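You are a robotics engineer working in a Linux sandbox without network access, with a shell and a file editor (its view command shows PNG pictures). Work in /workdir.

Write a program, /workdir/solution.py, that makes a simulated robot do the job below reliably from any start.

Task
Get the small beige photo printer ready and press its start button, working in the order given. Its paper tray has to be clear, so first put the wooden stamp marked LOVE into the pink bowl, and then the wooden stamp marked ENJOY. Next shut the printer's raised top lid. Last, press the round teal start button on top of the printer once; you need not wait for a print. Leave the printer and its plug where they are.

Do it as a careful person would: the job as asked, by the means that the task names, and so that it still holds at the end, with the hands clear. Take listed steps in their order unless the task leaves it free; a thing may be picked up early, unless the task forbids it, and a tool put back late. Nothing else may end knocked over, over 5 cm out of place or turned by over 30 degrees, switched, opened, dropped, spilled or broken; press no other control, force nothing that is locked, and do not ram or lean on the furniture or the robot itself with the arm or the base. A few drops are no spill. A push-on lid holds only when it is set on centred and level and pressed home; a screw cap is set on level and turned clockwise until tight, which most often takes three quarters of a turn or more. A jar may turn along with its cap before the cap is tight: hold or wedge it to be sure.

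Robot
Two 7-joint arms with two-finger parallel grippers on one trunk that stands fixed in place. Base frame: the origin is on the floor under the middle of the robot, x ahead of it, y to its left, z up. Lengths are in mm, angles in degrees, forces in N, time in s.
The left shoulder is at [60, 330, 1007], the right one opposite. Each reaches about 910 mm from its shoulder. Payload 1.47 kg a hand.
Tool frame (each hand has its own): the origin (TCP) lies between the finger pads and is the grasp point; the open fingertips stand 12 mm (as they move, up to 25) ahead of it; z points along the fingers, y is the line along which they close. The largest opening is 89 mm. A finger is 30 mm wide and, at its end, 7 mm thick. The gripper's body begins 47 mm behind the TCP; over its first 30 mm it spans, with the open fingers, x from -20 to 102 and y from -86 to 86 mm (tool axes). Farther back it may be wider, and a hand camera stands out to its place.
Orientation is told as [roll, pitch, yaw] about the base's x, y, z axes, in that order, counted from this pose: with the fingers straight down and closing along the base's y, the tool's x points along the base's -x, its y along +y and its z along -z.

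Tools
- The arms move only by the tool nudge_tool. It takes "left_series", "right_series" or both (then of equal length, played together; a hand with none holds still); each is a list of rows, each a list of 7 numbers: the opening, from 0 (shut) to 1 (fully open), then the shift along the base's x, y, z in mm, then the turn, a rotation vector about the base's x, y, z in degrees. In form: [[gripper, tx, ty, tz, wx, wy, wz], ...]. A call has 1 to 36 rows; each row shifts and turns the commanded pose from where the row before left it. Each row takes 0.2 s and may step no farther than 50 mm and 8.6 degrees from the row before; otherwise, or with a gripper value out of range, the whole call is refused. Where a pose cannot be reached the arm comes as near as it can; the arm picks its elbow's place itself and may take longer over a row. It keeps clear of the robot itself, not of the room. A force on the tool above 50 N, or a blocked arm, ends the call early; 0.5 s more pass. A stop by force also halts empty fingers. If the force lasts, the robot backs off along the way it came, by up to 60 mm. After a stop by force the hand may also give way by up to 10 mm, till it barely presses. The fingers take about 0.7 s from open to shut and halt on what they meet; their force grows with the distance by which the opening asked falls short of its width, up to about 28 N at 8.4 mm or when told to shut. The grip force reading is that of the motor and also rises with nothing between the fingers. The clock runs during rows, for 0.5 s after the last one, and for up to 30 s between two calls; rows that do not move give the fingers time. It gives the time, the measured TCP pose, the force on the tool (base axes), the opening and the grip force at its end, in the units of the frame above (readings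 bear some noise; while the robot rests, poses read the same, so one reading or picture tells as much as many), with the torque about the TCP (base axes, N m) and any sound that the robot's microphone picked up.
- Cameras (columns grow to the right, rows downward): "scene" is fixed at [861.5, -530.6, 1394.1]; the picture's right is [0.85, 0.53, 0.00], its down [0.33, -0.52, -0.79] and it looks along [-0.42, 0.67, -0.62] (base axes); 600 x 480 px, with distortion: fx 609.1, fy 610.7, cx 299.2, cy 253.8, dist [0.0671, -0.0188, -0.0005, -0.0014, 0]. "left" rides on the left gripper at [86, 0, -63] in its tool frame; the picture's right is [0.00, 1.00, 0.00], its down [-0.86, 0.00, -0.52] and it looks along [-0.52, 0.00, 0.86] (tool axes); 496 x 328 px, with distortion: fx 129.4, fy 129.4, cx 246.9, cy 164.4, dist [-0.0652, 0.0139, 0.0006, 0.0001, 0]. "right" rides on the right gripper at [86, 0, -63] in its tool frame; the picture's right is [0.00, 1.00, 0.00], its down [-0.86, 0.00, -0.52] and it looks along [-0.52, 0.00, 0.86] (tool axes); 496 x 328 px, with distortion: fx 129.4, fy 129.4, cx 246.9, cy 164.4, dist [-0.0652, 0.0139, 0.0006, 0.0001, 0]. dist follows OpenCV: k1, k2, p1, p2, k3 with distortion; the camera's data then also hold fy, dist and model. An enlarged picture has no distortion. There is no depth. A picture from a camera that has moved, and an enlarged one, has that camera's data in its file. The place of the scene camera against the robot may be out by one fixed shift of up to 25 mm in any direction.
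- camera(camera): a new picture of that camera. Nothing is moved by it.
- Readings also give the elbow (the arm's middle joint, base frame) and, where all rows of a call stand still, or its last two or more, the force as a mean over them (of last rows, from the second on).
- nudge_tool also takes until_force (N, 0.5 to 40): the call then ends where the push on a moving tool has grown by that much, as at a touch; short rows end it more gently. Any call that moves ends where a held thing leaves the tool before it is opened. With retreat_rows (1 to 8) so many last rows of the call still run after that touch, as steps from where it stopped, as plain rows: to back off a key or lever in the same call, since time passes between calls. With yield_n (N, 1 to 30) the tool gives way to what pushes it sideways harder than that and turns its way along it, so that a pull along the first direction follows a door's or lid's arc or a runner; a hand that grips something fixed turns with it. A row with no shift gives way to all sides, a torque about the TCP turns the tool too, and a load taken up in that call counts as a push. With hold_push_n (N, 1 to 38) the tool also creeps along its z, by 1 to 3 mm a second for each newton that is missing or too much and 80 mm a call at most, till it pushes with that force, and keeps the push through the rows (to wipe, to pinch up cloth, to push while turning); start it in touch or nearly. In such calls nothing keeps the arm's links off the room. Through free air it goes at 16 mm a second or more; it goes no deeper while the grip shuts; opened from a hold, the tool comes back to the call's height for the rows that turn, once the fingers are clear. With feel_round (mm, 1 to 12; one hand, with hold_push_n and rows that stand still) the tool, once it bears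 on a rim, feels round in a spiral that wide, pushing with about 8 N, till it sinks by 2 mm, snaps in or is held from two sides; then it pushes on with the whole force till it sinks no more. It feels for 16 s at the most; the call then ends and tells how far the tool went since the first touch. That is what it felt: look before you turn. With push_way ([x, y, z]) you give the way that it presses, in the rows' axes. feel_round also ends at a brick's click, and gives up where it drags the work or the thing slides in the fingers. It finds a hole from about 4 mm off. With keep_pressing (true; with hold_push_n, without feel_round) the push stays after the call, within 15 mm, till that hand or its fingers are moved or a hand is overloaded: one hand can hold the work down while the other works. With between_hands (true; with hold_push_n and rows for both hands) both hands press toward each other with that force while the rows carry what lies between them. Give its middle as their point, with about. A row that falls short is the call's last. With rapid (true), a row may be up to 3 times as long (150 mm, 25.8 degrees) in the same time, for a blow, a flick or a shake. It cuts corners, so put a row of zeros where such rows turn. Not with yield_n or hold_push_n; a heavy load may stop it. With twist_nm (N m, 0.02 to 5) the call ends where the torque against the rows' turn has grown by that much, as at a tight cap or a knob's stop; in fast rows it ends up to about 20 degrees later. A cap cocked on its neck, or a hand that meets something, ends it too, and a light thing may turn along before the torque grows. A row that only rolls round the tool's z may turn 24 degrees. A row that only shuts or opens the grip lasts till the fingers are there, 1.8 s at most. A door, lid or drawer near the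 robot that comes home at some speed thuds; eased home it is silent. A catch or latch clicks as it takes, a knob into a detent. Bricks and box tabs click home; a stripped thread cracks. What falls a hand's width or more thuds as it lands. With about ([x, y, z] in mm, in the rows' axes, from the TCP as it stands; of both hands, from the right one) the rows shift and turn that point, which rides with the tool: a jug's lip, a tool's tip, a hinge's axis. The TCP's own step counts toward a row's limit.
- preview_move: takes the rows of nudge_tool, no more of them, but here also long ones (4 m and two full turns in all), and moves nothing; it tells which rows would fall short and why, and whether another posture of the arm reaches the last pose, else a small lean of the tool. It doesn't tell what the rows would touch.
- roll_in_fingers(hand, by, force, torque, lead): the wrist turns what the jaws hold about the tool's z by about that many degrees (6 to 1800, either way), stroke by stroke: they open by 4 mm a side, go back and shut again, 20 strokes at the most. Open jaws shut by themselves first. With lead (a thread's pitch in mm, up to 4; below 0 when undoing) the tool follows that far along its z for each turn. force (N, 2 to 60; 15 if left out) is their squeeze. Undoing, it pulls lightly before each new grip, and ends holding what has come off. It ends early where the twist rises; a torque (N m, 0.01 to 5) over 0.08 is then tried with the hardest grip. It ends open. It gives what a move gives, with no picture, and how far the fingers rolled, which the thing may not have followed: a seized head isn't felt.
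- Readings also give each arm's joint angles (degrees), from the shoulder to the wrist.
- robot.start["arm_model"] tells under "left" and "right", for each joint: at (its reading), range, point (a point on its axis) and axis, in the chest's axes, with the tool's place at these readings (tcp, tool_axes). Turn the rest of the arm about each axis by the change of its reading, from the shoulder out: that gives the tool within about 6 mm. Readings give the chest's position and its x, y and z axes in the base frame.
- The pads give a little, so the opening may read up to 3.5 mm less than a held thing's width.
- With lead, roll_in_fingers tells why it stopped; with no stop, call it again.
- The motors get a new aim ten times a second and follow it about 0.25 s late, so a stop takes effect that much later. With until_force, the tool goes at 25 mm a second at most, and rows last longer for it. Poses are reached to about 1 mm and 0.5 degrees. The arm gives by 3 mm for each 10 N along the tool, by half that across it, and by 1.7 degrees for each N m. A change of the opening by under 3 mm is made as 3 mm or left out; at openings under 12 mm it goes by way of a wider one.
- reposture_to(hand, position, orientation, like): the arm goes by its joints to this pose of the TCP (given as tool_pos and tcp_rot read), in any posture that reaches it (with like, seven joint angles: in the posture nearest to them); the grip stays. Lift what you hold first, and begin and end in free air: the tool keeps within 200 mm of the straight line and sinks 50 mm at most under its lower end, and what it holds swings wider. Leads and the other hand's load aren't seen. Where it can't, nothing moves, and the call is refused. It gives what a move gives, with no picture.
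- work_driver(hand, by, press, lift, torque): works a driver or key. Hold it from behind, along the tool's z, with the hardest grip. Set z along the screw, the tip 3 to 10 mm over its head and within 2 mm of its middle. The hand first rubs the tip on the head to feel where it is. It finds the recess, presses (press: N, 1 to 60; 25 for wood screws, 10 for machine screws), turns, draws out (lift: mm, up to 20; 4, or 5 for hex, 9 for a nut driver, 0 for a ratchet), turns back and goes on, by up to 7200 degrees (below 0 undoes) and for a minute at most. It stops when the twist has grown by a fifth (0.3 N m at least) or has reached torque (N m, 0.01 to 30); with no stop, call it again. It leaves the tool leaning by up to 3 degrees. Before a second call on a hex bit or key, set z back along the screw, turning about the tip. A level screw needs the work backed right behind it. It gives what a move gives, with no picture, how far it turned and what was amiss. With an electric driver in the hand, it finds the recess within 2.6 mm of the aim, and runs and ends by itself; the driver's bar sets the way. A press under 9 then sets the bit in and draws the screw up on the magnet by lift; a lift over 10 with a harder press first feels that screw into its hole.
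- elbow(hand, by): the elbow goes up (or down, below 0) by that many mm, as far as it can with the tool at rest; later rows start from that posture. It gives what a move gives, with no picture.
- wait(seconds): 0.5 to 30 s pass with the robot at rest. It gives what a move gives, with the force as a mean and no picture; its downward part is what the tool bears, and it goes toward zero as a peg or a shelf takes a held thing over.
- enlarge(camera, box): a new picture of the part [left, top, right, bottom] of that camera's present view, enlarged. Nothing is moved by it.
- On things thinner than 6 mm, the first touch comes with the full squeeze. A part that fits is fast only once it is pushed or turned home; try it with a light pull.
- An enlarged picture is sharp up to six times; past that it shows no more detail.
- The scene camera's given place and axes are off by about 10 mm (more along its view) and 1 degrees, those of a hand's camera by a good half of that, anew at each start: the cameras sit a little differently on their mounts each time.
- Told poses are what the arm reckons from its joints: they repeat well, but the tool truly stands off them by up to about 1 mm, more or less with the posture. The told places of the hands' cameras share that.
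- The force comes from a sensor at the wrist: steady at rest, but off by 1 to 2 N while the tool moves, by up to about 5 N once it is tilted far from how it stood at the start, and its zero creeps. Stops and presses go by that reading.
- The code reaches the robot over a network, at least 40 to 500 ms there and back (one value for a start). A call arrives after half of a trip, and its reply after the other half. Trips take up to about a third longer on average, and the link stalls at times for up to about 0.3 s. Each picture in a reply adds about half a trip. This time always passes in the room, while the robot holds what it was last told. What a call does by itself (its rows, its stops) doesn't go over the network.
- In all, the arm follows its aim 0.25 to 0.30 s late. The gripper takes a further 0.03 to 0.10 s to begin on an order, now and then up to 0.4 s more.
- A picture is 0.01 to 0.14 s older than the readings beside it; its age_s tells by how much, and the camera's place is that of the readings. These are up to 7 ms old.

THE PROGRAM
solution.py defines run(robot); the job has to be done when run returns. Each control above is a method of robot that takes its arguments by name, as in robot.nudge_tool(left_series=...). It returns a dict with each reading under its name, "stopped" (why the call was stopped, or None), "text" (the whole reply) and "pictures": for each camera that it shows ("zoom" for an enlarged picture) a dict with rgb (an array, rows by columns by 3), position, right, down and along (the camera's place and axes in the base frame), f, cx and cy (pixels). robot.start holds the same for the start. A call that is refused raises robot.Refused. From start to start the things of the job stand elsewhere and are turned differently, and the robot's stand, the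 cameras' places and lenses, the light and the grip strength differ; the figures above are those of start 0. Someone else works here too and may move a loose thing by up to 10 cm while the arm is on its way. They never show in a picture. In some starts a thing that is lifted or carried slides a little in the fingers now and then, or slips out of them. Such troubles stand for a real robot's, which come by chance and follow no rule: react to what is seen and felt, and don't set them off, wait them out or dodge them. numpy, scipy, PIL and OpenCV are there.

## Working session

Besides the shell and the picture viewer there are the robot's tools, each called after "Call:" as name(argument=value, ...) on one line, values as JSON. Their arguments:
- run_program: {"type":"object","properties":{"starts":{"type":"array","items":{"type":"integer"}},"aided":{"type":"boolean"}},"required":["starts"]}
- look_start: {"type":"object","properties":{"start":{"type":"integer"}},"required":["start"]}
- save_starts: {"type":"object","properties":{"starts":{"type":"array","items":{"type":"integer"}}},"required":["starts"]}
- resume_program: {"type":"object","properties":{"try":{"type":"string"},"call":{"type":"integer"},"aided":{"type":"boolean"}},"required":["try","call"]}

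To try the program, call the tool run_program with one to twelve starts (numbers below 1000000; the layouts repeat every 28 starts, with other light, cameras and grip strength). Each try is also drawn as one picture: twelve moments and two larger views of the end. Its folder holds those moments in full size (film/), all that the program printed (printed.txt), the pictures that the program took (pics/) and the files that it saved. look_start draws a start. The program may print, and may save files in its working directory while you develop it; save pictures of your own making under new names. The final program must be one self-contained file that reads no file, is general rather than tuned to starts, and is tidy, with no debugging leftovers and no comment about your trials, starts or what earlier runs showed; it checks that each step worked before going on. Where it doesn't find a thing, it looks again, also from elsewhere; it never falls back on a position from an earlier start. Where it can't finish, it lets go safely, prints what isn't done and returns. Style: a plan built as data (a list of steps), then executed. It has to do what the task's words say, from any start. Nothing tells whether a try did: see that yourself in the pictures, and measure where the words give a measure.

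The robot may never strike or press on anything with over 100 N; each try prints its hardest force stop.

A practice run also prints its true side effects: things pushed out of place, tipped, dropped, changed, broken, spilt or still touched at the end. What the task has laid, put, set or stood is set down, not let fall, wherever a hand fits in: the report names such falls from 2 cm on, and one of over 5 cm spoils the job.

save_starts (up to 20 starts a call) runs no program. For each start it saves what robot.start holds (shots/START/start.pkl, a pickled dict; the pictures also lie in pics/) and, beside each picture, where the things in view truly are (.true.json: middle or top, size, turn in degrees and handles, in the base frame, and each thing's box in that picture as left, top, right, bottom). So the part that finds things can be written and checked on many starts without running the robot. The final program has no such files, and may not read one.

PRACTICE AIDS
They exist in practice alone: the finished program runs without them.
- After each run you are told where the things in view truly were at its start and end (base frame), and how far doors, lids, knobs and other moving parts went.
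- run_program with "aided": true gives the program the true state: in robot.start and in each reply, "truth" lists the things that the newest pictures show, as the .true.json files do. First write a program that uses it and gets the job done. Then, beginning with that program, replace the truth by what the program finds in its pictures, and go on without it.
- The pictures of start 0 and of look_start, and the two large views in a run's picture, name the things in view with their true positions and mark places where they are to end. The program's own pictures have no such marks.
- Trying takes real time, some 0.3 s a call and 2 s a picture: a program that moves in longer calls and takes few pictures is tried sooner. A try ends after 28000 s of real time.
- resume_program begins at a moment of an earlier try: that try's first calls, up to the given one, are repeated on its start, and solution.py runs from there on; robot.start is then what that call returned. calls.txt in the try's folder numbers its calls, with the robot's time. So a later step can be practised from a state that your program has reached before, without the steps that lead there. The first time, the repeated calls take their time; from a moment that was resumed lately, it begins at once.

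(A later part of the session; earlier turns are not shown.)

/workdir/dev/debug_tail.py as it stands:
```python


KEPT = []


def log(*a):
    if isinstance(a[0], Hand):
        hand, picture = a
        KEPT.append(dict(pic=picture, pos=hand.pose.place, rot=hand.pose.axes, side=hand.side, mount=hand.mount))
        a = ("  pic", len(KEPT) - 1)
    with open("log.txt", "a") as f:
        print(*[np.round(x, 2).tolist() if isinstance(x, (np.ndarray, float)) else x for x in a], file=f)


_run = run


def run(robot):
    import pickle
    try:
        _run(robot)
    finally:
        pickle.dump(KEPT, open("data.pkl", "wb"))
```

```bash
cd /workdir && wc -l dev/master.py && sed -n 1,420p dev/master.py
```

```text
907 dev/master.py
"""Readies the photo printer and starts it: both stamps into the pink bowl, the lid shut, the button pressed.

Lengths are in mm and angles in degrees. The things are found by fitting models of them to the pictures of
the hand cameras, each of which is first calibrated on its own open fingers.
"""
from collections import namedtuple
from contextlib import suppress

import cv2
import numpy as np
from scipy.optimize import least_squares
from scipy.spatial.transform import Rotation

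UP = np.array([0.0, 0.0, 1.0])


class Trouble(Exception):
    """A step did not work out."""


# ---------------------------------------------------------------------------------------------- geometry

def turn(vector):
    return Rotation.from_rotvec(vector, degrees=True).as_matrix()


def wrapped(angle):
    return (angle + 180) % 360 - 180


def apart(a, b):
    """The distance between two points as seen from above."""
    return np.hypot(a[0] - b[0], a[1] - b[1])


class Pose:
    """A place and three axes (the columns). Calling it takes points from its own frame to the outer one."""

    def __init__(self, place=(0, 0, 0), axes=np.eye(3)):
        self.place, self.axes = np.array(place, float), axes

    def __call__(self, points):
        return np.asarray(points) @ self.axes.T + self.place

    def __matmul__(self, other):
        return Pose(self(other.place), self.axes @ other.axes)

    def inverse(self):
        return Pose(-self.place @ self.axes, self.axes.T)

    def changed(self, change):
        return self @ Pose(change[:3], turn(change[3:]))

    def raised(self, height):
        return Pose(self.place + height * UP, self.axes)

    @property
    def yaw(self):
        return np.degrees(np.arctan2(-self.axes[0, 1], self.axes[1, 1]))


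def level(x, y, z, yaw=0.0):
    return Pose([x, y, z], turn(yaw * UP))


def leaning(lean):
    """The tool with its fingers leaning ahead and its camera in front; at 30 degrees that looks straight down."""
    return Pose(axes=turn([0, -lean, 0]) @ np.diag([1.0, -1.0, -1.0]))


def ring(x, y, z, radius, corners):
    angles = np.linspace(0, 2 * np.pi, corners + 1)
    return np.column_stack([x + radius * np.cos(angles), y + radius * np.sin(angles), np.full(corners + 1, z)])


def rectangle(x_from, x_to, half_width, z):
    return np.array([(x_to, half_width, z), (x_from, half_width, z), (x_from, -half_width, z),
                     (x_to, -half_width, z), (x_to, half_width, z)])


def edges_of(*lines, spacing):
    """Short pieces of the polylines, as pairs of points. Seen from above, the lighter side is on their left."""
    pieces = []
    for line in map(np.array, lines):
        for a, b in zip(line, line[1:]):
            count = max(1, round(np.linalg.norm(b - a) / spacing))
            pieces += [[a + (b - a) * (i + part) / count for part in (0.4, 0.6)] for i in range(count)]
    return np.array(pieces)


# ------------------------------------------------------------------------------------------------ models

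# The gripper, in the tool's frame.
FULL_OPENING = 89.0
FINGER = np.array([(-14.3, 44.35, -24), (-14.3, 44.35, 11.2), (15, 44.35, 11.2), (15, 51.8, 11.2), (15, 51.8, -4.5)])
FINGER_EDGES = edges_of(FINGER, FINGER[::-1] * [1, -1, 1], spacing=1.5)
FINGERTIP = Pose([-15, 0, 25])  # the lowest corner of the shut, leaning fingers
PADS = Pose([0, 0, 20])  # where the pads bear on a stamp

# The printer, from a point on its top between lamp and button, with x toward its back.
PRINTER_HEIGHT, TRAY_HEIGHT = 69.0, 25.0
BUTTON = np.array([0.0, -62.0, 5.0])
HINGE = np.array([90.0, 0.0, 2.0])
BODY = rectangle(-20, 105, 90.3, 0)
TRAY = rectangle(-159.5, -25, 55.5, TRAY_HEIGHT - PRINTER_HEIGHT)
BUTTON_EDGES = edges_of(ring(*BUTTON, 8, 16)[::-1], spacing=5)
PRINTER_EDGES = np.concatenate([BUTTON_EDGES, edges_of(
    ring(0.5, 60, 0, 2.5, 8)[::-1], TRAY[:4], BODY[[2, 3, 0, 1]], spacing=5)])
LID_LENGTH, LID_THICKNESS = 74.0, 4.0

BOWL_RADIUS, BOWL_HEIGHT = 54.0, 41.0
RIM_EDGES = edges_of(ring(0, 0, 0, BOWL_RADIUS, 72), spacing=5)

# A stamp, from its middle, with x toward the head of its letters and z out of the face that bears them.
STAMP = np.array([34.0, 58.0, 28.0])
STAMP_TOP = Pose(UP * STAMP[2] / 2)
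LABEL = STAMP_TOP(np.dstack([*np.mgrid[9.75:-10:-0.5, 21.75:-22:-0.5], np.zeros((40, 88))]))
TILTS = [(0, 0, 0), (0, 25, 0), (0, -25, 0), (0, 45, 0), (0, -45, 0), (22, 0, 0), (-22, 0, 0)]


def letter_o(x, half_width):
    corner = [(0.3, 5.4), (0.8, 4.7), (1, 3.2)]
    side = corner + [(a, -b) for a, b in corner[::-1]]
    return [(x + a * half_width, b) for a, b in side + [(-a, -b) for a, b in side] + side[:1]]


def letter_e(left, right):
    return [(right, -5.3), (left, -5.3), (left, -0.3), (right - 1, -0.3), (left, -0.3), (left, 5.3), (right, 5.3)]


WORDS = {  # the width of the upright strokes, and the strokes as points to the right and downward
    "LOVE": (2.2, [[(-17, -5.4), (-17, 5.3), (-12.2, 5.3)], letter_o(-5.4, 3.6),
                   [(1.8, -5.4), (5.4, 5.4), (9, -5.4)], letter_e(13.2, 17.9)]),
    "ENJOY": (1.8, [letter_e(-17.4, -13.5), [(-10.4, 5.4), (-10.4, -5.4), (-5.1, 5.4), (-5.1, -5.4)],
                    [(-0.2, -5.4), (-0.2, 3.8), (-1, 5.3), (-2.5, 5.3)], letter_o(6.5, 2.9),
                    [(12.2, -5.4), (15.2, 1.2), (15.2, 5.4), (15.2, 1.2), (18.1, -5.4)]]),
}


def lettering(word, scale, blur):
    """A picture of the word, 44 by 20 mm, at scale pixels a mm."""
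    width, strokes = WORDS[word]
    stretch = np.array([10, 10 * width / 1.2])  # drawn tall and then squeezed, which thins the level strokes
    canvas = np.ones((round(20 * stretch[1]), 440), np.float32)
    for stroke in strokes:
        points = (np.array(stroke) + [22, 10]) * stretch - 0.5
        cv2.polylines(canvas, [np.round(points).astype(np.int32)], False, 0, round(10 * width))
    canvas = cv2.GaussianBlur(canvas, (0, 0), blur * stretch[0], sigmaY=blur * stretch[1])
    return cv2.resize(canvas, (44 * scale, 20 * scale), interpolation=cv2.INTER_AREA)


# ------------------------------------------------------------------------------------------------ vision

def sample(image, pixels):
    grid = pixels.reshape(-1, pixels.shape[-2], 2).astype(np.float32)
    return cv2.remap(image, grid, None, cv2.INTER_LINEAR, borderMode=cv2.BORDER_REPLICATE).reshape(pixels.shape[:-1])


def blurred(image, sigma):
    return cv2.GaussianBlur(image, (0, 0), sigma)


class Lens:
    """The camera of an undistorted picture, corrected by how it sits on its mount (a shift and a turn)."""

    def __init__(self, picture, mount):
        u, _, vt = np.linalg.svd([picture["right"], picture["down"], picture["along"]])
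        self.pose = Pose(picture["position"], (u @ vt).T).changed(mount)
        self.f, self.centre = picture["f"], np.array([picture["cx"], picture["cy"]])

    def project(self, points):
        local = self.pose.inverse()(points)
        return local[..., :2] / np.maximum(local[..., 2:], 1) * self.f + self.centre

    def pixel_size(self, point):
        return max(self.pose.inverse()(point)[2], 40) / self.f

    def at_height(self, point, z):
        """Where the line of sight through a point is at the height z."""
        ray = point - self.pose.place
        return self.pose.place + ray * (z - self.pose.place[2]) / ray[2]

    def edges(self, pieces):
        """The pixels of pieces of edge, and their normals toward the lighter side."""
        ends = self.project(pieces)
        along = ends[..., 1, :] - ends[..., 0, :]
        return ends.mean(-2), along[..., ::-1] * [1, -1] / (np.linalg.norm(along, axis=-1, keepdims=True) + 1e-9)

    def contrast(self, image, pieces, gap):
        """From -1 to 1: how clearly the image steps up across the pieces, for each set of them."""
        pixels, normals = self.edges(pieces)
        rise = sample(image, pixels + gap * normals) - sample(image, pixels - gap * normals)
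        return np.clip(4 * rise, -1, 1).mean(-1)

    def flatten(self, image, plane, width, height, scale):
        """The part of a plane round its origin as seen from straight above, x upward, at scale pixels a mm."""
        size = round(width * scale), round(height * scale)
        right, down = -plane.axes[:, 1] / scale, -plane.axes[:, 0] / scale
        corner = plane.place - right * (size[0] - 1) / 2 - down * (size[1] - 1) / 2
        lens = np.array([[self.f, 0, self.centre[0]], [0, self.f, self.centre[1]], [0, 0, 1]])
        mapping = lens @ self.pose.axes.T @ np.column_stack([right, down, corner - self.pose.place])
        return cv2.warpPerspective(image, mapping, size, flags=cv2.INTER_LINEAR | cv2.WARP_INVERSE_MAP)


class View(Lens):
    """A picture with its camera. Colours are logarithms, so that their differences don't depend on the light."""

    def __init__(self, picture, mount):
        super().__init__(picture, mount)
        self.colours = np.log(blurred(picture["rgb"].astype(np.float32), 0.7) + 6)
        self.light = self.colours.mean(2)

    def tint(self, red, green, blue):
        values = self.colours @ np.float32([red, green, blue])
        return values - np.median(values)

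    def spots(self, image, near, radius, inner, outer, count):
        """The places, level with near and round it, where the image is most raised in one ring against another."""
        half = round(outer[1] / 2)
        distance = 2 * np.hypot(*np.mgrid[-half:half + 1, -half:half + 1])
        rings = [(low <= distance) & (distance < high) for low, high in (inner, outer)]
        size = 2 * radius + 4 * half + 2
        scores = cv2.matchTemplate(self.flatten(image, Pose(near), size, size, 0.5),
                                   np.float32(rings[0] / rings[0].sum() - rings[1] / rings[1].sum()), cv2.TM_CCORR)
        for _ in range(count):
            _, score, _, (column, row) = cv2.minMaxLoc(scores)
            yield near + np.array([radius - 2 * row, radius - 2 * column, 0]), score
            cv2.circle(scores, (column, row), half, 0, -1)


def fit_edges(image, edges, guess, spread, reaches):
    """Draws a model's edges onto steps in the image, from ever nearer; edges(values) gives pixels and normals.

    Returns the model's values and the share of its edges that the image bears out."""
    values = guess = np.array(guess, float)
    for reach in reaches:
        pixels, normals = edges(values)
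        offsets = np.arange(-reach, reach + 0.1, 0.25)
        line = pixels[:, None] + offsets[:, None] * normals[:, None]
        rise = sample(image, line + normals[:, None]) - sample(image, line - normals[:, None])
        best = np.arange(len(line)), (rise * (1 - 0.4 * (offsets / reach) ** 2)).argmax(1)
        used = (rise[best] > 0.08) & ((pixels > 2) & (pixels < np.array(image.shape[::-1]) - 3)).all(1)

        def gaps(trial):
            return ((edges(trial)[0] - line[best]) * normals).sum(1)[used]

        values = least_squares(lambda trial: np.append(gaps(trial), 2 * (trial - guess) / spread),
                               values, loss="cauchy", f_scale=reach / 3).x
    return values, (np.abs(gaps(values)) < 1.5).sum() / len(used)


def find_mount(picture, tool):
    """How the camera sits on its mount, from where it shows the open fingers; None if it doesn't show them well."""
    view, fingers = View(picture, np.zeros(6)), tool(FINGER_EDGES)
    shifts = np.mgrid[-18:19:1.5, -18:19:1.5, -33:34:3].reshape(3, -1).T
    scores = view.contrast(view.light, fingers[::2] - (shifts @ view.pose.axes.T)[:, None, None], 4)
    mount, share = fit_edges(view.light, lambda values: Lens(picture, values).edges(fingers),
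                             [*shifts[scores.argmax()], 0, 0, 0], [20, 20, 20, 0.5, 0.5, 0.5], (5, 3, 2))
    log("mount", mount, share)
    return mount if share > 0.7 else None


def fit_printer(view, guess):
    values, share = fit_edges(view.colours[..., 0], lambda values: view.edges(level(*values)(PRINTER_EDGES)),
                              [*guess.place, guess.yaw], 20, (12, 6, 3, 2))
    log("printer", values, share)
    return level(*values) if share > 0.45 else None


def find_printer(view, near, radius):
    """The printer, as the teal spot round which its outline fits best."""
    yaws = np.arange(0, 360, 2.0)
    turned = np.array([level(0, 0, 0, yaw)(PRINTER_EDGES[::2] - BUTTON) for yaw in yaws])
    found = []
    for spot, _ in view.spots(np.clip(view.tint(-1, 0.6, 0.4), 0, 0.4), near, radius, (0, 6), (11, 18), 5):
        for z in near[2] + np.arange(-72, 73, 6):
            button = view.at_height(spot, z)
            scores = view.contrast(view.colours[..., 0], turned + button, 4)
            found.append((scores.max(), level(*button, yaws[scores.argmax()]) @ Pose(-BUTTON)))
    score, printer = max(found, key=lambda pair: pair[0])
    log("find printer", score, printer.place, printer.yaw)
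    return printer if score > 0.5 else None


def find_button(view, printer):
    shift, share = fit_edges(view.colours[..., 0], lambda xy: view.edges(printer(BUTTON_EDGES) + [*xy, 0]),
                             [0, 0], 20, (12, 5, 3))
    log("button", shift, share)
    return printer(BUTTON) + [*shift, 0] if share > 0.6 else None


def lid_at(printer, angle):
    return printer @ Pose(HINGE, turn([0, angle, 0]))


def lid_angle(view, printer):
    """How far the lid stands open: the angles at which its front edge would lie over the dark bay are too small."""
    across = np.linspace(-45, 45, 31)[:, None] * [0, 1, 0]
    angles = np.arange(0.0, 65.0)
    fronts = np.array([lid_at(printer, angle)(across + [-LID_LENGTH, 0, -2]) for angle in angles])
    casing = np.median(sample(view.light, view.project(printer(across))))
    dark = np.median(sample(view.light, view.project(fronts)), axis=1) < casing - 0.9
    log("lid", angles[dark][[0, -1]] if dark.any() else 0)
    return angles[dark].max() if dark.any() else 0.0


def find_bowl(view, near, radius, least_share=0.6):
    """The middle of the bowl's rim, within radius of a point at the rim's height."""
    pink = view.tint(1, -2, 1)
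    for spot, score in view.spots(blurred(np.clip(pink, 0, 0.25), 1.5), near, radius, (32, 50), (58, 74), 3):
        pixel = view.pixel_size(spot)
        middle, share = fit_edges(pink + view.light / 2, lambda xy: view.edges(RIM_EDGES + [*xy, near[2]]),
                                  spot[:2], 20, (8 / pixel, 4 / pixel, 3))
        log("bowl", middle, score, share)
        if score > 0.07 and share > least_share:
            return np.append(middle, near[2])
    return None


def find_filling(view, bowl):
    """The square millimetres within the bowl's rim that are not pink, as points in the bowl's frame."""
    grid = np.mgrid[-52:53, -52:53, 0:1].reshape(3, -1).T
    radii = np.linalg.norm(grid, axis=1)
    pink = sample(blurred(view.tint(1, -2, 1), 1.5), view.project(bowl(grid)))
    wall = np.median(pink[(46 < radii) & (radii < 52)])
    return grid[(radii < 50) & (np.abs(pink - wall) > 0.24)]


def standardised(values):
    values = values.ravel().astype(float) - values.mean()
    return values / (np.linalg.norm(values) + 1e-9)


def match_word(view, ink, word, near, radius, tilt, give):
    """How well the word matches the ink within radius of a pose, turned any way, and the stamp's pose there.

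    The stamp is tilted against that pose, and give tells by how much that tilt may be off."""
    pattern, found = lettering(word, 1, 0.7), []
    smooth = blurred(ink - 1, 0.5 / view.pixel_size((near @ STAMP_TOP).place))
    for z, yaw in np.mgrid[-14:15:14, 0:360:8].reshape(2, -1).T:
        guess = near @ level(0, 0, z, yaw) @ Pose(axes=turn(tilt))
        plan = view.flatten(smooth, guess @ STAMP_TOP, 44 + 2 * radius, 20 + 2 * radius, 1)
        plan[::2, ::2] += 0.03  # a faint grain, so that blank parts match nothing
        _, match, _, (column, row) = cv2.minMaxLoc(cv2.matchTemplate(plan, pattern, cv2.TM_CCOEFF_NORMED))
        found.append((match, guess @ Pose([radius - row, radius - column, 0])))
    rough = max(found, key=lambda pair: pair[0])[1]
    pixel = view.pixel_size((rough @ STAMP_TOP).place)
    stiffness = (0.03 / np.array([30, 30, 30, give, give, 30])) ** 2
    steps, change = np.diag([0.2, 0.2, 0.6, 0.8, 0.8, 0.5]), np.zeros(6)
    for blur in (1.0, 0.3):
        pattern, smooth = standardised(lettering(word, 2, np.hypot(blur, 0.8 * pixel))), blurred(ink, blur / pixel)

        def misfit(trial):
            return standardised(sample(smooth, view.project(rough.changed(trial)(LABEL)))) - pattern

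        for _ in range(8):
            slope = np.array([(misfit(change + step) - misfit(change - step)) / (2 * step.sum()) for step in steps])
            pull = slope @ misfit(change) + stiffness * change
            change -= np.linalg.solve(slope @ slope.T + np.diag(stiffness), pull)
    return 1 - misfit(change) @ misfit(change) / 2, rough.changed(change)


def read_word(view, word, near, radius):
    """The pose of the stamp that bears the word, within radius of a pose: level with that one, or else tilted."""
    reach = round(3 / view.pixel_size((near @ STAMP_TOP).place))
    ink = np.exp(view.light - cv2.morphologyEx(view.light, cv2.MORPH_CLOSE, np.ones((2 * reach + 1,) * 2)))
    match, stamp = match_word(view, ink, word, near, radius, TILTS[0], 0.3)
    log("flat", word, stamp.place, stamp.yaw, match)
    if match < 0.95:
        match, stamp = max((match_word(view, ink, word, near, radius, tilt, 10) for tilt in TILTS),
                           key=lambda pair: pair[0])
        log("tilted", word, stamp.place, stamp.yaw, stamp.axes[:, 2], match)
    return stamp if match > 0.85 else None


def find_blocks(view, near, radius):
    """The poses of things within radius of a pose that have a stamp's colour and outline but show no word."""
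    warm = view.tint(1.5, 0, -1)
    yaws = np.arange(0, 180, 6.0)

    def outline(x, y, z, yaw, width):
        return level(x, y, z, yaw)(edges_of(rectangle(-0.5, 0.5, STAMP[1] / 2, 0), spacing=3) * [width, 1, 1])

    for spot, _ in view.spots(np.clip(warm, 0, 0.6), (near @ STAMP_TOP).place, radius, (0, 26), (36, 44), 3):
        scores = view.contrast(warm, np.array([outline(*spot, yaw, 34) for yaw in yaws]), 5 / view.pixel_size(spot))
        values, share = fit_edges(warm, lambda values: view.edges(outline(*values)),
                                  [*spot, yaws[scores.argmax()], 34], [20, 20, 20, 20, 8], (12, 6, 3))
        block = level(*values[:4]) @ STAMP_TOP.inverse()
        log("block", values, share)
        if share > 0.7 and 22 < values[4] < 50 and not any(read_word(view, word, block, 15) for word in WORDS):
            yield block


def find_clutter(view, harmless):
    """An image that is 1 on and near the outlines of things, except within the harmless outlines."""
    colours = blurred(view.colours, 1.0)
    steep = np.hypot(cv2.Sobel(colours, -1, 1, 0), cv2.Sobel(colours, -1, 0, 1)).max(2) > 0.4
    clutter = np.float32(steep)
    for points in harmless:
        hull = cv2.convexHull(np.int32(view.project(points)))
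        cv2.fillConvexPoly(clutter, hull, 0)
        cv2.polylines(clutter, [hull], True, 0, 12)
    return cv2.dilate(clutter, np.ones((13, 13)))


# ------------------------------------------------------------------------------------------------- hands

WIDE, NEAR, FINGERS = [68, 34, 428, 272], [128, 80, 368, 240], [138, 150, 358, 294]  # parts of a camera's view
STILL = np.zeros(6)


class Hand:
    def __init__(self, robot, side):
        self.robot, self.side, self.reading = robot, side, robot.start
        outward = 1 if side == "left" else -1
        self.shoulder = np.add(robot.start["chest position"], [60, 330 * outward, 0])
        self.rest = level(380, 380 * outward, self.shoulder[2] + 70) @ leaning(30)
        self.opening = FULL_OPENING
        self.load = None  # the width of what it holds
        self.mount = None
```

```bash
cd /workdir && sed -n 420,900p dev/master.py
```

```text
        self.mount = None
        self.clicks = 0

    def read(self, name):
        return self.reading[f"{self.side}_{name}"]

    @property
    def pose(self):
        axes = Rotation.from_euler("xyz", self.read("tcp_rot"), degrees=True).as_matrix()
        return Pose(self.read("tool_pos"), axes @ np.diag([-1.0, 1.0, -1.0]))

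    @property
    def faces_ahead(self):
        return self.pose.axes[0, 0] > 0.5

    def bearing(self, point):
        return np.degrees(np.arctan2(point[1] - self.shoulder[1], point[0] - self.shoulder[0]))

    def reaches(self, *poses):
        """Whether the arm can bring its wrist to where these poses of the tool need it."""
        for pose in poses:
            along = pose.axes[:, 2]
            wrist = pose.place - 247 * along - self.shoulder
            across = wrist - along * (wrist @ along)
            if np.linalg.norm(wrist - 76 * across / np.linalg.norm(across)) > 638:
                return False
        return True

    def play(self, steps, **options):
        """Runs steps (a shift and a turn each). Returns whether they ran to their end."""
        for first in range(0, len(steps), 36):
            rows = [[self.opening / FULL_OPENING, *map(float, step)] for step in steps[first:first + 36]]
            try:
                self.reading = self.robot.nudge_tool(**{f"{self.side}_series": rows}, **options)
            except self.robot.Refused as refusal:
                raise Trouble(f"the {self.side} arm refused to move ({refusal})") from refusal
            log("  at", self.side, self.reading["t"], self.pose.place, self.read("ft_force"), self.read("gripper_width"), (self.reading["stopped"] or "")[:140], [l for l in self.reading["text"].split("\n") if "heard" in l])
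            self.clicks += any("heard" in line and "click" in line for line in self.reading["text"].splitlines())
            if self.load and self.read("gripper_width") < self.load - 5:
                self.load = None
                raise Trouble("the stamp slipped out of the fingers")
            if self.reading["stopped"]:
                return False
        return True

    def steps_through(self, poses, pace):
        """The steps, of pace mm at most, that lead straight from one pose to the next."""
        steps = []
        for start, goal in zip([self.pose, *poses], poses):
            shift = goal.place - start.place
            rotation = Rotation.from_matrix(goal.axes @ start.axes.T).as_rotvec(degrees=True)
            count = int(max(np.linalg.norm(shift) / pace, np.linalg.norm(rotation) / 7)) + 1
            steps += [np.append(shift, rotation) / count] * count
        return steps

    def move(self, *poses, pace=35, **options):
        """Goes through the poses, in free air."""
        if not self.play(self.steps_through(poses, pace) + [STILL], **options):
            raise Trouble(f"the {self.side} hand was stopped on its way")
        if np.linalg.norm(self.pose.place - poses[-1].place) > 3:
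            self.play([STILL] * 3)
        if np.linalg.norm(self.pose.place - poses[-1].place) > 8:
            raise Trouble(f"the {self.side} hand cannot reach its goal")

    def lower(self, depth, force):
        """Goes down slowly until it touches something, by depth at most."""
        self.play(self.steps_through([self.pose.raised(-depth)], 2), until_force=force)

    def lifted_to(self, z):
        """Its pose, raised to the height z if it is below that."""
        return self.pose.raised(max(0, z - self.pose.place[2]))

    def grip(self, opening):
        self.opening, self.load = min(opening, FULL_OPENING), None
        self.play([STILL] * 2)

    def face_ahead(self):
        """Turns the camera to the front, the way that unwinds the last joint, and goes to rest."""
        axis = self.robot.start["arm_model"][self.side]["axis"][6]
        way = -np.sign(self.read("joint angles")[6] * axis[2])
        self.move(level(*self.rest.place, -90 * way) @ leaning(0), self.rest)

    def picture(self, box):
        picture = self.robot.enlarge(camera=self.side, box=box)["pictures"]["zoom"]
        log(self, picture)
        return picture

    def calibrate(self):
        """Finds how the camera sits on its mount, against other backgrounds if need be."""
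        start = self.pose
        self.mount = find_mount(self.picture(FINGERS), start)
        for shift in ([-90, 0, 30], [-90, 100, 30], [-90, -100, 30]):
            if self.mount is None:
                self.move(Pose(start.place + shift, start.axes))
                self.mount = find_mount(self.picture(FINGERS), self.pose)
                self.move(start)
        if self.mount is None:
            raise Trouble(f"the {self.side} camera does not show the fingers well")

    def look(self, box=NEAR):
        if self.mount is None:
            self.calibrate()
        return View(self.picture(box), self.mount)


# --------------------------------------------------------------------------------------------------- job

VIEWPOINTS = [(500, 50), (560, -180), (560, 280), (640, 50), (450, -350), (450, 450)]
HAND_SHADOW = np.array([(x, y, 35) for x in range(-30, 141, 10) for y in range(-90, 91, 10) if x < 40 or abs(y) < 50])
CARRY_HEIGHT = 35.0  # of a stamp's middle over the bowl's rim

# How a stamp is to lie in the bowl: the pads' place on it, its offset from the bowl's middle, its pitch, and the
# height of its middle over the rim.
Berth = namedtuple("Berth", "pads offset pitch height")


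class Job:
    def __init__(self, robot):
        self.hands = [Hand(robot, "left"), Hand(robot, "right")]
        self.hand = self.hands[0]
        self.table = self.hand.shoulder[2] - 250  # a first guess, until the printer shows the true height
        self.printer = self.bowl = self.clutter = self.picked_from = None
        self.released = {}  # where each stamp last left the hand
        self.filling = []  # what the stamps in the bowl cover of it
        self.berth_yaw = 0.0
        self.lid_gap = np.inf
        self.pressed = False

    # Going about

    def hands_in_turn(self):
        return sorted(self.hands, key=lambda hand: hand is not self.hand)

    def use(self, hand):
        if hand is not self.hand:
            self.withdraw()
            self.hand = hand

    def withdraw(self):
        self.hand.move(self.hand.lifted_to(self.table + 200), self.hand.rest)

    def hands_are_clear(self):
        return all(hand.pose.place[2] > self.table + 190 for hand in self.hands)

    def let_go(self):
        """Puts back whatever the hand holds and lifts the hand clear."""
        hand = self.hand
        with suppress(Trouble):
            if hand.load:
                hand.move(hand.lifted_to(self.picked_from.place[2] + 50), self.picked_from.raised(50))
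        with suppress(Trouble):
            if hand.load:
                hand.lower(100, 2)
                hand.grip(hand.load + 8)
        with suppress(Trouble):
            hand.move(hand.lifted_to(self.table + 150), pace=15)

    def look_down(self, point, height, box=NEAR, yaw=0.0):
        """A view from straight above a point, with the camera at a height over the table."""
        pose = level(*point[:2], self.table + height, yaw) @ Pose([-43, 0, -98]) @ leaning(30)
        for hand in self.hands_in_turn():
            if hand.reaches(pose):
                self.use(hand)
                hand.opening = FULL_OPENING
                hand.move(hand.lifted_to(min(pose.place[2], self.table + 150)), pose)
                return hand.look(box)
        raise Trouble("neither hand gets there to look")

    def search(self, name, find, first=(), height=330, box=WIDE):
        """Looks from one place after another till find(view, point under the camera) gives something."""
        for point in [*first, *VIEWPOINTS]:
            with suppress(Trouble):
                found = find(self.look_down(point, height, box), point[:2])
                if found is not None:
                    return found
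        raise Trouble(f"the {name} is not to be seen")

    def get_ready(self):
        for hand in self.hands:
            if not hand.faces_ahead:
                hand.face_ahead()

    def is_ready(self):
        return all(hand.faces_ahead for hand in self.hands)

    # Finding things

    def find_the_printer(self):
        def find(view, point):
            if self.bowl is None:
                self.bowl = find_bowl(view, np.append(point, self.table + BOWL_HEIGHT), 400, 0.3)
            rough = find_printer(view, np.append(point, self.table + PRINTER_HEIGHT), 400)
            return rough and fit_printer(self.look_down(rough([-40, 0, 0]), 300), rough)

        self.printer = self.search("printer", find)
        self.table = self.printer.place[2] - PRINTER_HEIGHT

    def find_the_bowl(self):
        def find(view, point):
            bowl = find_bowl(view, np.append(point, self.table + BOWL_HEIGHT), 350)
            if bowl is not None and apart(bowl, point) > 60:
                view = self.look_down(bowl, 330, WIDE)
                bowl = find_bowl(view, bowl, 120)
            if bowl is not None:
                tray = self.printer(np.vstack([TRAY, TRAY + UP * STAMP[2], TRAY - UP * TRAY_HEIGHT]))
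                self.clutter = view, find_clutter(view, [tray, ring(*bowl, BOWL_RADIUS, 24)])
            return bowl

        self.bowl = self.search("pink bowl", find, [] if self.bowl is None else [self.bowl])

    def over_printer(self, points):
        return (np.abs(self.printer.inverse()(points)[..., :2] - [42, 0]) < [75, 102]).all(-1)

    def sight(self, view, word, near, radius):
        """The stamp's pose, by its word or, since it may have tumbled once it has left the hand, by its outline."""
        stamp = read_word(view, word, near, radius)
        if stamp or word not in self.released:
            return stamp
        for block in find_blocks(view, near, radius):
            in_the_open = apart(block.place, self.bowl) > 40 and not self.over_printer(block.place)
            if in_the_open and 0 < block.place[2] - self.table < 60:
                return block
        return None

    def find_stamp(self, word):
        def find(view, point):
            return self.sight(view, word, level(*point, self.table + TRAY_HEIGHT), 170)

        places = [self.released[word]] if word in self.released else []
        return self.search(f"stamp {word}", find, places + [self.printer([-95, 0, 0]), self.bowl], 270, NEAR)

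    # The stamps

    @property
    def berth(self):
        """The bowl is too small for both stamps to lie flat, so the first leans on its near wall.

        The second leans on the first, as far as that one has left room for it."""
        if len(self.filling) == 0:
            return Berth((5, 0, 5), -15, 40, -17)
        room = np.clip(-self.filling[:, 0].mean() / 11, -1, 1)
        return Berth((-3, 0, 3), 18 * room, 38 * max(room, 0), 6 - 10 * room)

    def over_bowl(self, yaw, offset, pitch):
        return level(*self.bowl, yaw) @ Pose([offset, 0, CARRY_HEIGHT], turn([0, pitch, 0]))

    def berth_yaws(self, hand, held):
        """The directions in which the hand can put a held stamp into its berth, those with the most room first."""
        view, clutter = self.clutter
        handy, berth = hand.bearing(self.bowl) - 10, self.berth

        def cost(yaw):
            shadow = level(*self.bowl, yaw)(HAND_SHADOW)
            taken = np.maximum(sample(clutter, view.project(shadow)), self.over_printer(shadow))
            return taken.mean() + abs(yaw - handy) / 3000

        yaws = [self.berth_yaw] if len(self.filling) else sorted(handy + np.arange(-70, 81, 10), key=cost)
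        return [yaw for yaw in yaws if hand.reaches(self.over_bowl(yaw, berth.offset, berth.pitch) @ held.inverse())]

    def choose_grasp(self, stamp):
        """A hand that reaches both stamp and bowl, its pose at the grasp, and the stamp's pose in it then."""
        for lean in (30, 40, 50):
            held = PADS @ (Pose(self.berth.pads) @ leaning(lean)).inverse()
            for hand in self.hands_in_turn():
                handy = hand.bearing(stamp.place) / 2
                grasp = level(*stamp.place, handy + wrapped(2 * (stamp.yaw - handy)) / 2) @ held.inverse()
                if hand.reaches(grasp.raised(40)) and self.berth_yaws(hand, held):
                    return hand, grasp, held
        raise Trouble("neither hand reaches both the stamp and the bowl")

    def straddle(self, word):
        """Brings open fingers round the stamp's ends, and follows it if it is moved. Returns its pose in the tool."""
        def sighted():
            seen = self.sight(hand.look(), word, Pose(stamp.place), 110)
            if seen is None and word not in self.released:
                raise Trouble(f"the stamp {word} is gone from where it was")
            seen = seen or stamp  # a tumbled one shows its outline well only from farther off
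            return seen, apart(seen.place, stamp.place), abs(wrapped(2 * (seen.yaw - stamp.yaw))) / 2

        stamp = self.find_stamp(word)
        for _ in range(6):
            hand, grasp, held = self.choose_grasp(stamp)
            self.use(hand)
            hand.opening = STAMP[1] + 22
            hand.move(hand.lifted_to(grasp.place[2] + 40), grasp.raised(40))
            stamp, shift, twist = sighted()
            chosen, grasp, held = self.choose_grasp(stamp)
            if shift > 15 or twist > 20 or chosen is not hand:
                continue
            hand.move(grasp.raised(32), grasp, pace=5, until_force=5)
            stamp, shift, twist = sighted()
            if shift < 4 and twist < 6:
                return Pose(hand.pose.inverse()(stamp.place), held.axes)
        raise Trouble(f"the stamp {word} does not keep still")

    def close_on(self, word):
        hand, opening = self.hand, self.hand.opening
        hand.grip(STAMP[1] - 12)  # enough for the full squeeze, without the jaws snapping shut if it slips out
        width = hand.read("gripper_width")
        if abs(width - STAMP[1]) > 4:
            hand.grip(opening)
            raise Trouble(f"the fingers did not close on the ends of the stamp {word}")
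        hand.load, self.picked_from = width, hand.pose

    def as_held_now(self, view, word, held):
        """The stamp's pose in the tool as the view shows it: it may have slid, or have lain tipped when grasped."""
        expected = self.hand.pose @ held
        seen = read_word(view, word, expected, 15)
        if seen is None:
            return held
        change = expected.inverse() @ seen
        pitch = np.degrees(np.arctan2(change.axes[0, 2], change.axes[2, 2]))
        log("held", change.place, pitch)
        return held @ Pose(change.place, turn([0, np.clip(pitch, 0, 45), 0]))

    def carry_to_bowl(self, word, held):
        """Brings the stamp over its berth, and follows the bowl if it is moved. Returns the stamp's pose in the tool."""
        hand, berth = self.hand, self.berth
        hand.move(hand.pose.raised(max(12, self.bowl[2] + CARRY_HEIGHT - hand.pose(held.place)[2])), pace=12)
        for approach in range(5):
            yaws = self.berth_yaws(hand, held)
            if not yaws:
                raise Trouble("the bowl is out of reach")
            self.berth_yaw = yaws[0]
            hand.move(self.over_bowl(self.berth_yaw, -42, 0) @ held.inverse())
            view = hand.look()
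            bowl = find_bowl(view, self.bowl, 130, 0.4)
            if bowl is None:
                raise Trouble("the bowl is gone from where it was")
            moved, self.bowl = apart(bowl, self.bowl), bowl
            if moved > 12:
                continue
            goal = self.over_bowl(self.berth_yaw, berth.offset, berth.pitch)
            now = self.as_held_now(view, word, held)
            hand.move(goal @ now.inverse(), pace=15)
            view = hand.look()
            bowl = find_bowl(view, self.bowl, 30, 0.2)
            hidden = bowl is None and approach > 1  # by the stamp, since it has turned up unmoved before
            if hidden or (bowl is not None and apart(bowl, self.bowl) < 14):
                now = self.as_held_now(view, word, Pose(now.place, held.axes))
                hand.move(goal @ now.inverse(), pace=15)
                return now
        raise Trouble("the bowl does not keep still")

    def set_down(self, held):
        hand = self.hand
        hand.lower(64, 1.5)
        if hand.pose(held.place)[2] > self.bowl[2] + self.berth.height + 6:
            hand.lower(40, 2.5)
        log("rest", hand.pose(held.place)[2] - self.bowl[2])
        hand.grip(STAMP[1] + 6)
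        hand.move(hand.pose.raised(45), pace=15)

    def put_in_bowl(self, word):
        held = self.straddle(word)
        self.close_on(word)
        try:
            self.set_down(self.carry_to_bowl(word, held))
        finally:
            self.released[word] = self.picked_from.place if self.hand.load else self.hand.pose(held.place)

    def look_into_bowl(self):
        for _ in range(3):
            view = self.look_down(self.bowl, 230, yaw=self.berth_yaw)
            bowl = find_bowl(view, self.bowl, 110)
            if bowl is None:
                self.find_the_bowl()
                continue
            moved, self.bowl = apart(bowl, self.bowl), bowl
            if moved < 25:
                return view
        raise Trouble("the bowl does not keep still")

    def lies_in_bowl(self, word):
        view = self.look_into_bowl()
        filling = find_filling(view, level(*self.bowl, self.berth_yaw))
        stamp = read_word(view, word, Pose(self.bowl - 8 * UP), 50)
        log("filling", len(filling), filling.mean(0) if len(filling) else None)
        if stamp:
            offset = apart(stamp.place, self.bowl)
            inside = offset < 40 and stamp.place[2] < self.bowl[2] + 22 - 0.4 * offset
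        else:
            inside = word in self.released and len(filling) > len(self.filling) + 600
        if inside:
            self.filling = filling
        return inside

    # The printer

    def fingertip_at(self, points):
        """Takes a hand that reaches all the points with its fingertip. Returns it and the poses in which it does."""
        for lean, aside in ((30, 0), (30, 15), (38, 15), (45, 25)):
            for hand in sorted(self.hands, key=lambda hand: apart(hand.shoulder, points[0])):
                yaw = self.printer.yaw + np.clip(wrapped(hand.bearing(points[0]) - self.printer.yaw), -aside, aside)
                poses = [level(*point, yaw) @ leaning(lean) @ FINGERTIP.inverse() for point in points]
                if hand.reaches(*poses):
                    self.use(hand)
                    hand.opening = 0
                    return hand, poses
        raise Trouble("neither hand reaches the printer")

    def look_at_printer(self):
        self.use(min(self.hands, key=lambda hand: apart(hand.shoulder, self.printer.place)))
        for _ in range(2):
            view = self.look_down(self.printer([-10, 0, 0]), 300, yaw=self.printer.yaw)
            printer = fit_printer(view, self.printer)
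            if printer is not None:
                self.printer = printer
                return view
            self.find_the_printer()
        raise Trouble("the printer is not to be made out")

    def shut_lid(self):
        """The fingertip follows the lid's own arc beside its tab, slower toward the end, till it feels the casing."""
        angle = lid_angle(self.look_at_printer(), self.printer)
        angles = np.concatenate([np.arange(max(angle, 45) + 15, 7, -3), np.arange(6, -3, -0.3)])
        arc = [lid_at(self.printer, angle)([-60, -40, 0]) for angle in angles]
        hand, (above, start, *poses) = self.fingertip_at([arc[0] + 25 * UP, *arc])
        hand.move(Pose(above.place + self.printer.axes @ [-40, 0, 10], above.axes), above)
        hand.move(start, pace=5, until_force=5)
        hand.play(hand.steps_through(poses, 5), until_force=5)
        self.lid_gap = self.printer.inverse()(hand.pose(FINGERTIP.place))[2] - LID_THICKNESS
        log("gap", self.lid_gap)
        hand.move(hand.pose.raised(40), pace=15)

    def lid_is_shut(self):
        return self.lid_gap < 4 and lid_angle(self.look_at_printer(), self.printer) < 8

    def press_button(self):
        """The fingertip goes down in small steps till the button bottoms out."""
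        button = find_button(self.look_down(self.printer(BUTTON), 230, yaw=self.printer.yaw), self.printer)
        if button is None:
            self.find_the_printer()
            raise Trouble("the start button is not where it was")
        hand, (above, near) = self.fingertip_at([button + 25 * UP, button + 3 * UP])
        hand.move(above)
        idle, clicks = hand.read("ft_force")[2], hand.clicks
        try:
            hand.move(near, pace=5)
            for _ in range(12):
                if hand.read("ft_force")[2] - idle < 4:
                    hand.play([np.append(-1.2 * UP, np.zeros(3)), STILL, STILL])
            hand.move(above, pace=10)
        finally:
            self.pressed = hand.clicks > clicks


# -------------------------------------------------------------------------------------------------- plan

Step = namedtuple("Step", "what action check arguments tries", defaults=((), 2))
PLAN = [
    Step("turn the cameras to the table", Job.get_ready, Job.is_ready),
    Step("find the printer", Job.find_the_printer, lambda job: job.printer is not None),
    Step("find the pink bowl", Job.find_the_bowl, lambda job: job.clutter is not None),
    Step("put the stamp LOVE into the bowl", Job.put_in_bowl, Job.lies_in_bowl, ("LOVE",), tries=6),
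    Step("put the stamp ENJOY into the bowl", Job.put_in_bowl, Job.lies_in_bowl, ("ENJOY",), tries=6),
    Step("shut the printer's lid", Job.shut_lid, Job.lid_is_shut, tries=3),
    Step("press the start button", Job.press_button, lambda job: job.pressed),
    Step("take the hands clear", Job.withdraw, Job.hands_are_clear),
]


def carry_out(job, step):
    """Tries a step until its check passes. Returns whether it did."""
    for _ in range(step.tries):
        log("==", step.what)
        try:
            step.action(job, *step.arguments)
        except Trouble as trouble:
            print(f"Trying to {step.what}: {trouble}.")
            log("TROUBLE", trouble)
            job.let_go()
        with suppress(Trouble):
            if step.check(job, *step.arguments):
                return True
    return False


def run(robot):
    job = Job(robot)
    for number, step in enumerate(PLAN):
```

```bash
cd /workdir && sed -n 900,910p dev/master.py && cat dev/make.py && python3 dev/make.py final && wc -l solution.py && grep -n "log" solution.py; awk 'length>120{print FILENAME": "FNR": "length}' solution.py; python3 -m pyflakes solution.py 2>&1 | head
```

```text
    for number, step in enumerate(PLAN):
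        if not carry_out(job, step):
            job.let_go()
            with suppress(Trouble):
                job.withdraw()
            print("Not done:", "; ".join(left.what for left in PLAN[number:]))
            return
    print("Done.")
import sys,re
mode=sys.argv[1]
s=open('/workdir/dev/master.py').read()
if mode=='final':
    s=''.join(l for l in s.splitlines(True) if not re.match(r'\s*log\(',l))
else:
    s+=open('/workdir/dev/debug_tail.py').read()
    for t in sys.argv[2:]: s+=open(f'/workdir/dev/{t}_tail.py').read()
open('/workdir/solution.py','w').write(s)
compile(s,'s','exec')
890 solution.py
206:    """A picture with its camera. Colours are logarithms, so that their differences don't depend on the light."""
210:        self.colours = np.log(blurred(picture["rgb"].astype(np.float32), 0.7) + 6)
360:    ink = np.exp(view.light - cv2.morphologyEx(view.light, cv2.MORPH_CLOSE, np.ones((2 * reach + 1,) * 2)))
solution.py: 724: 121
python3.13: No module named pyflakes
```

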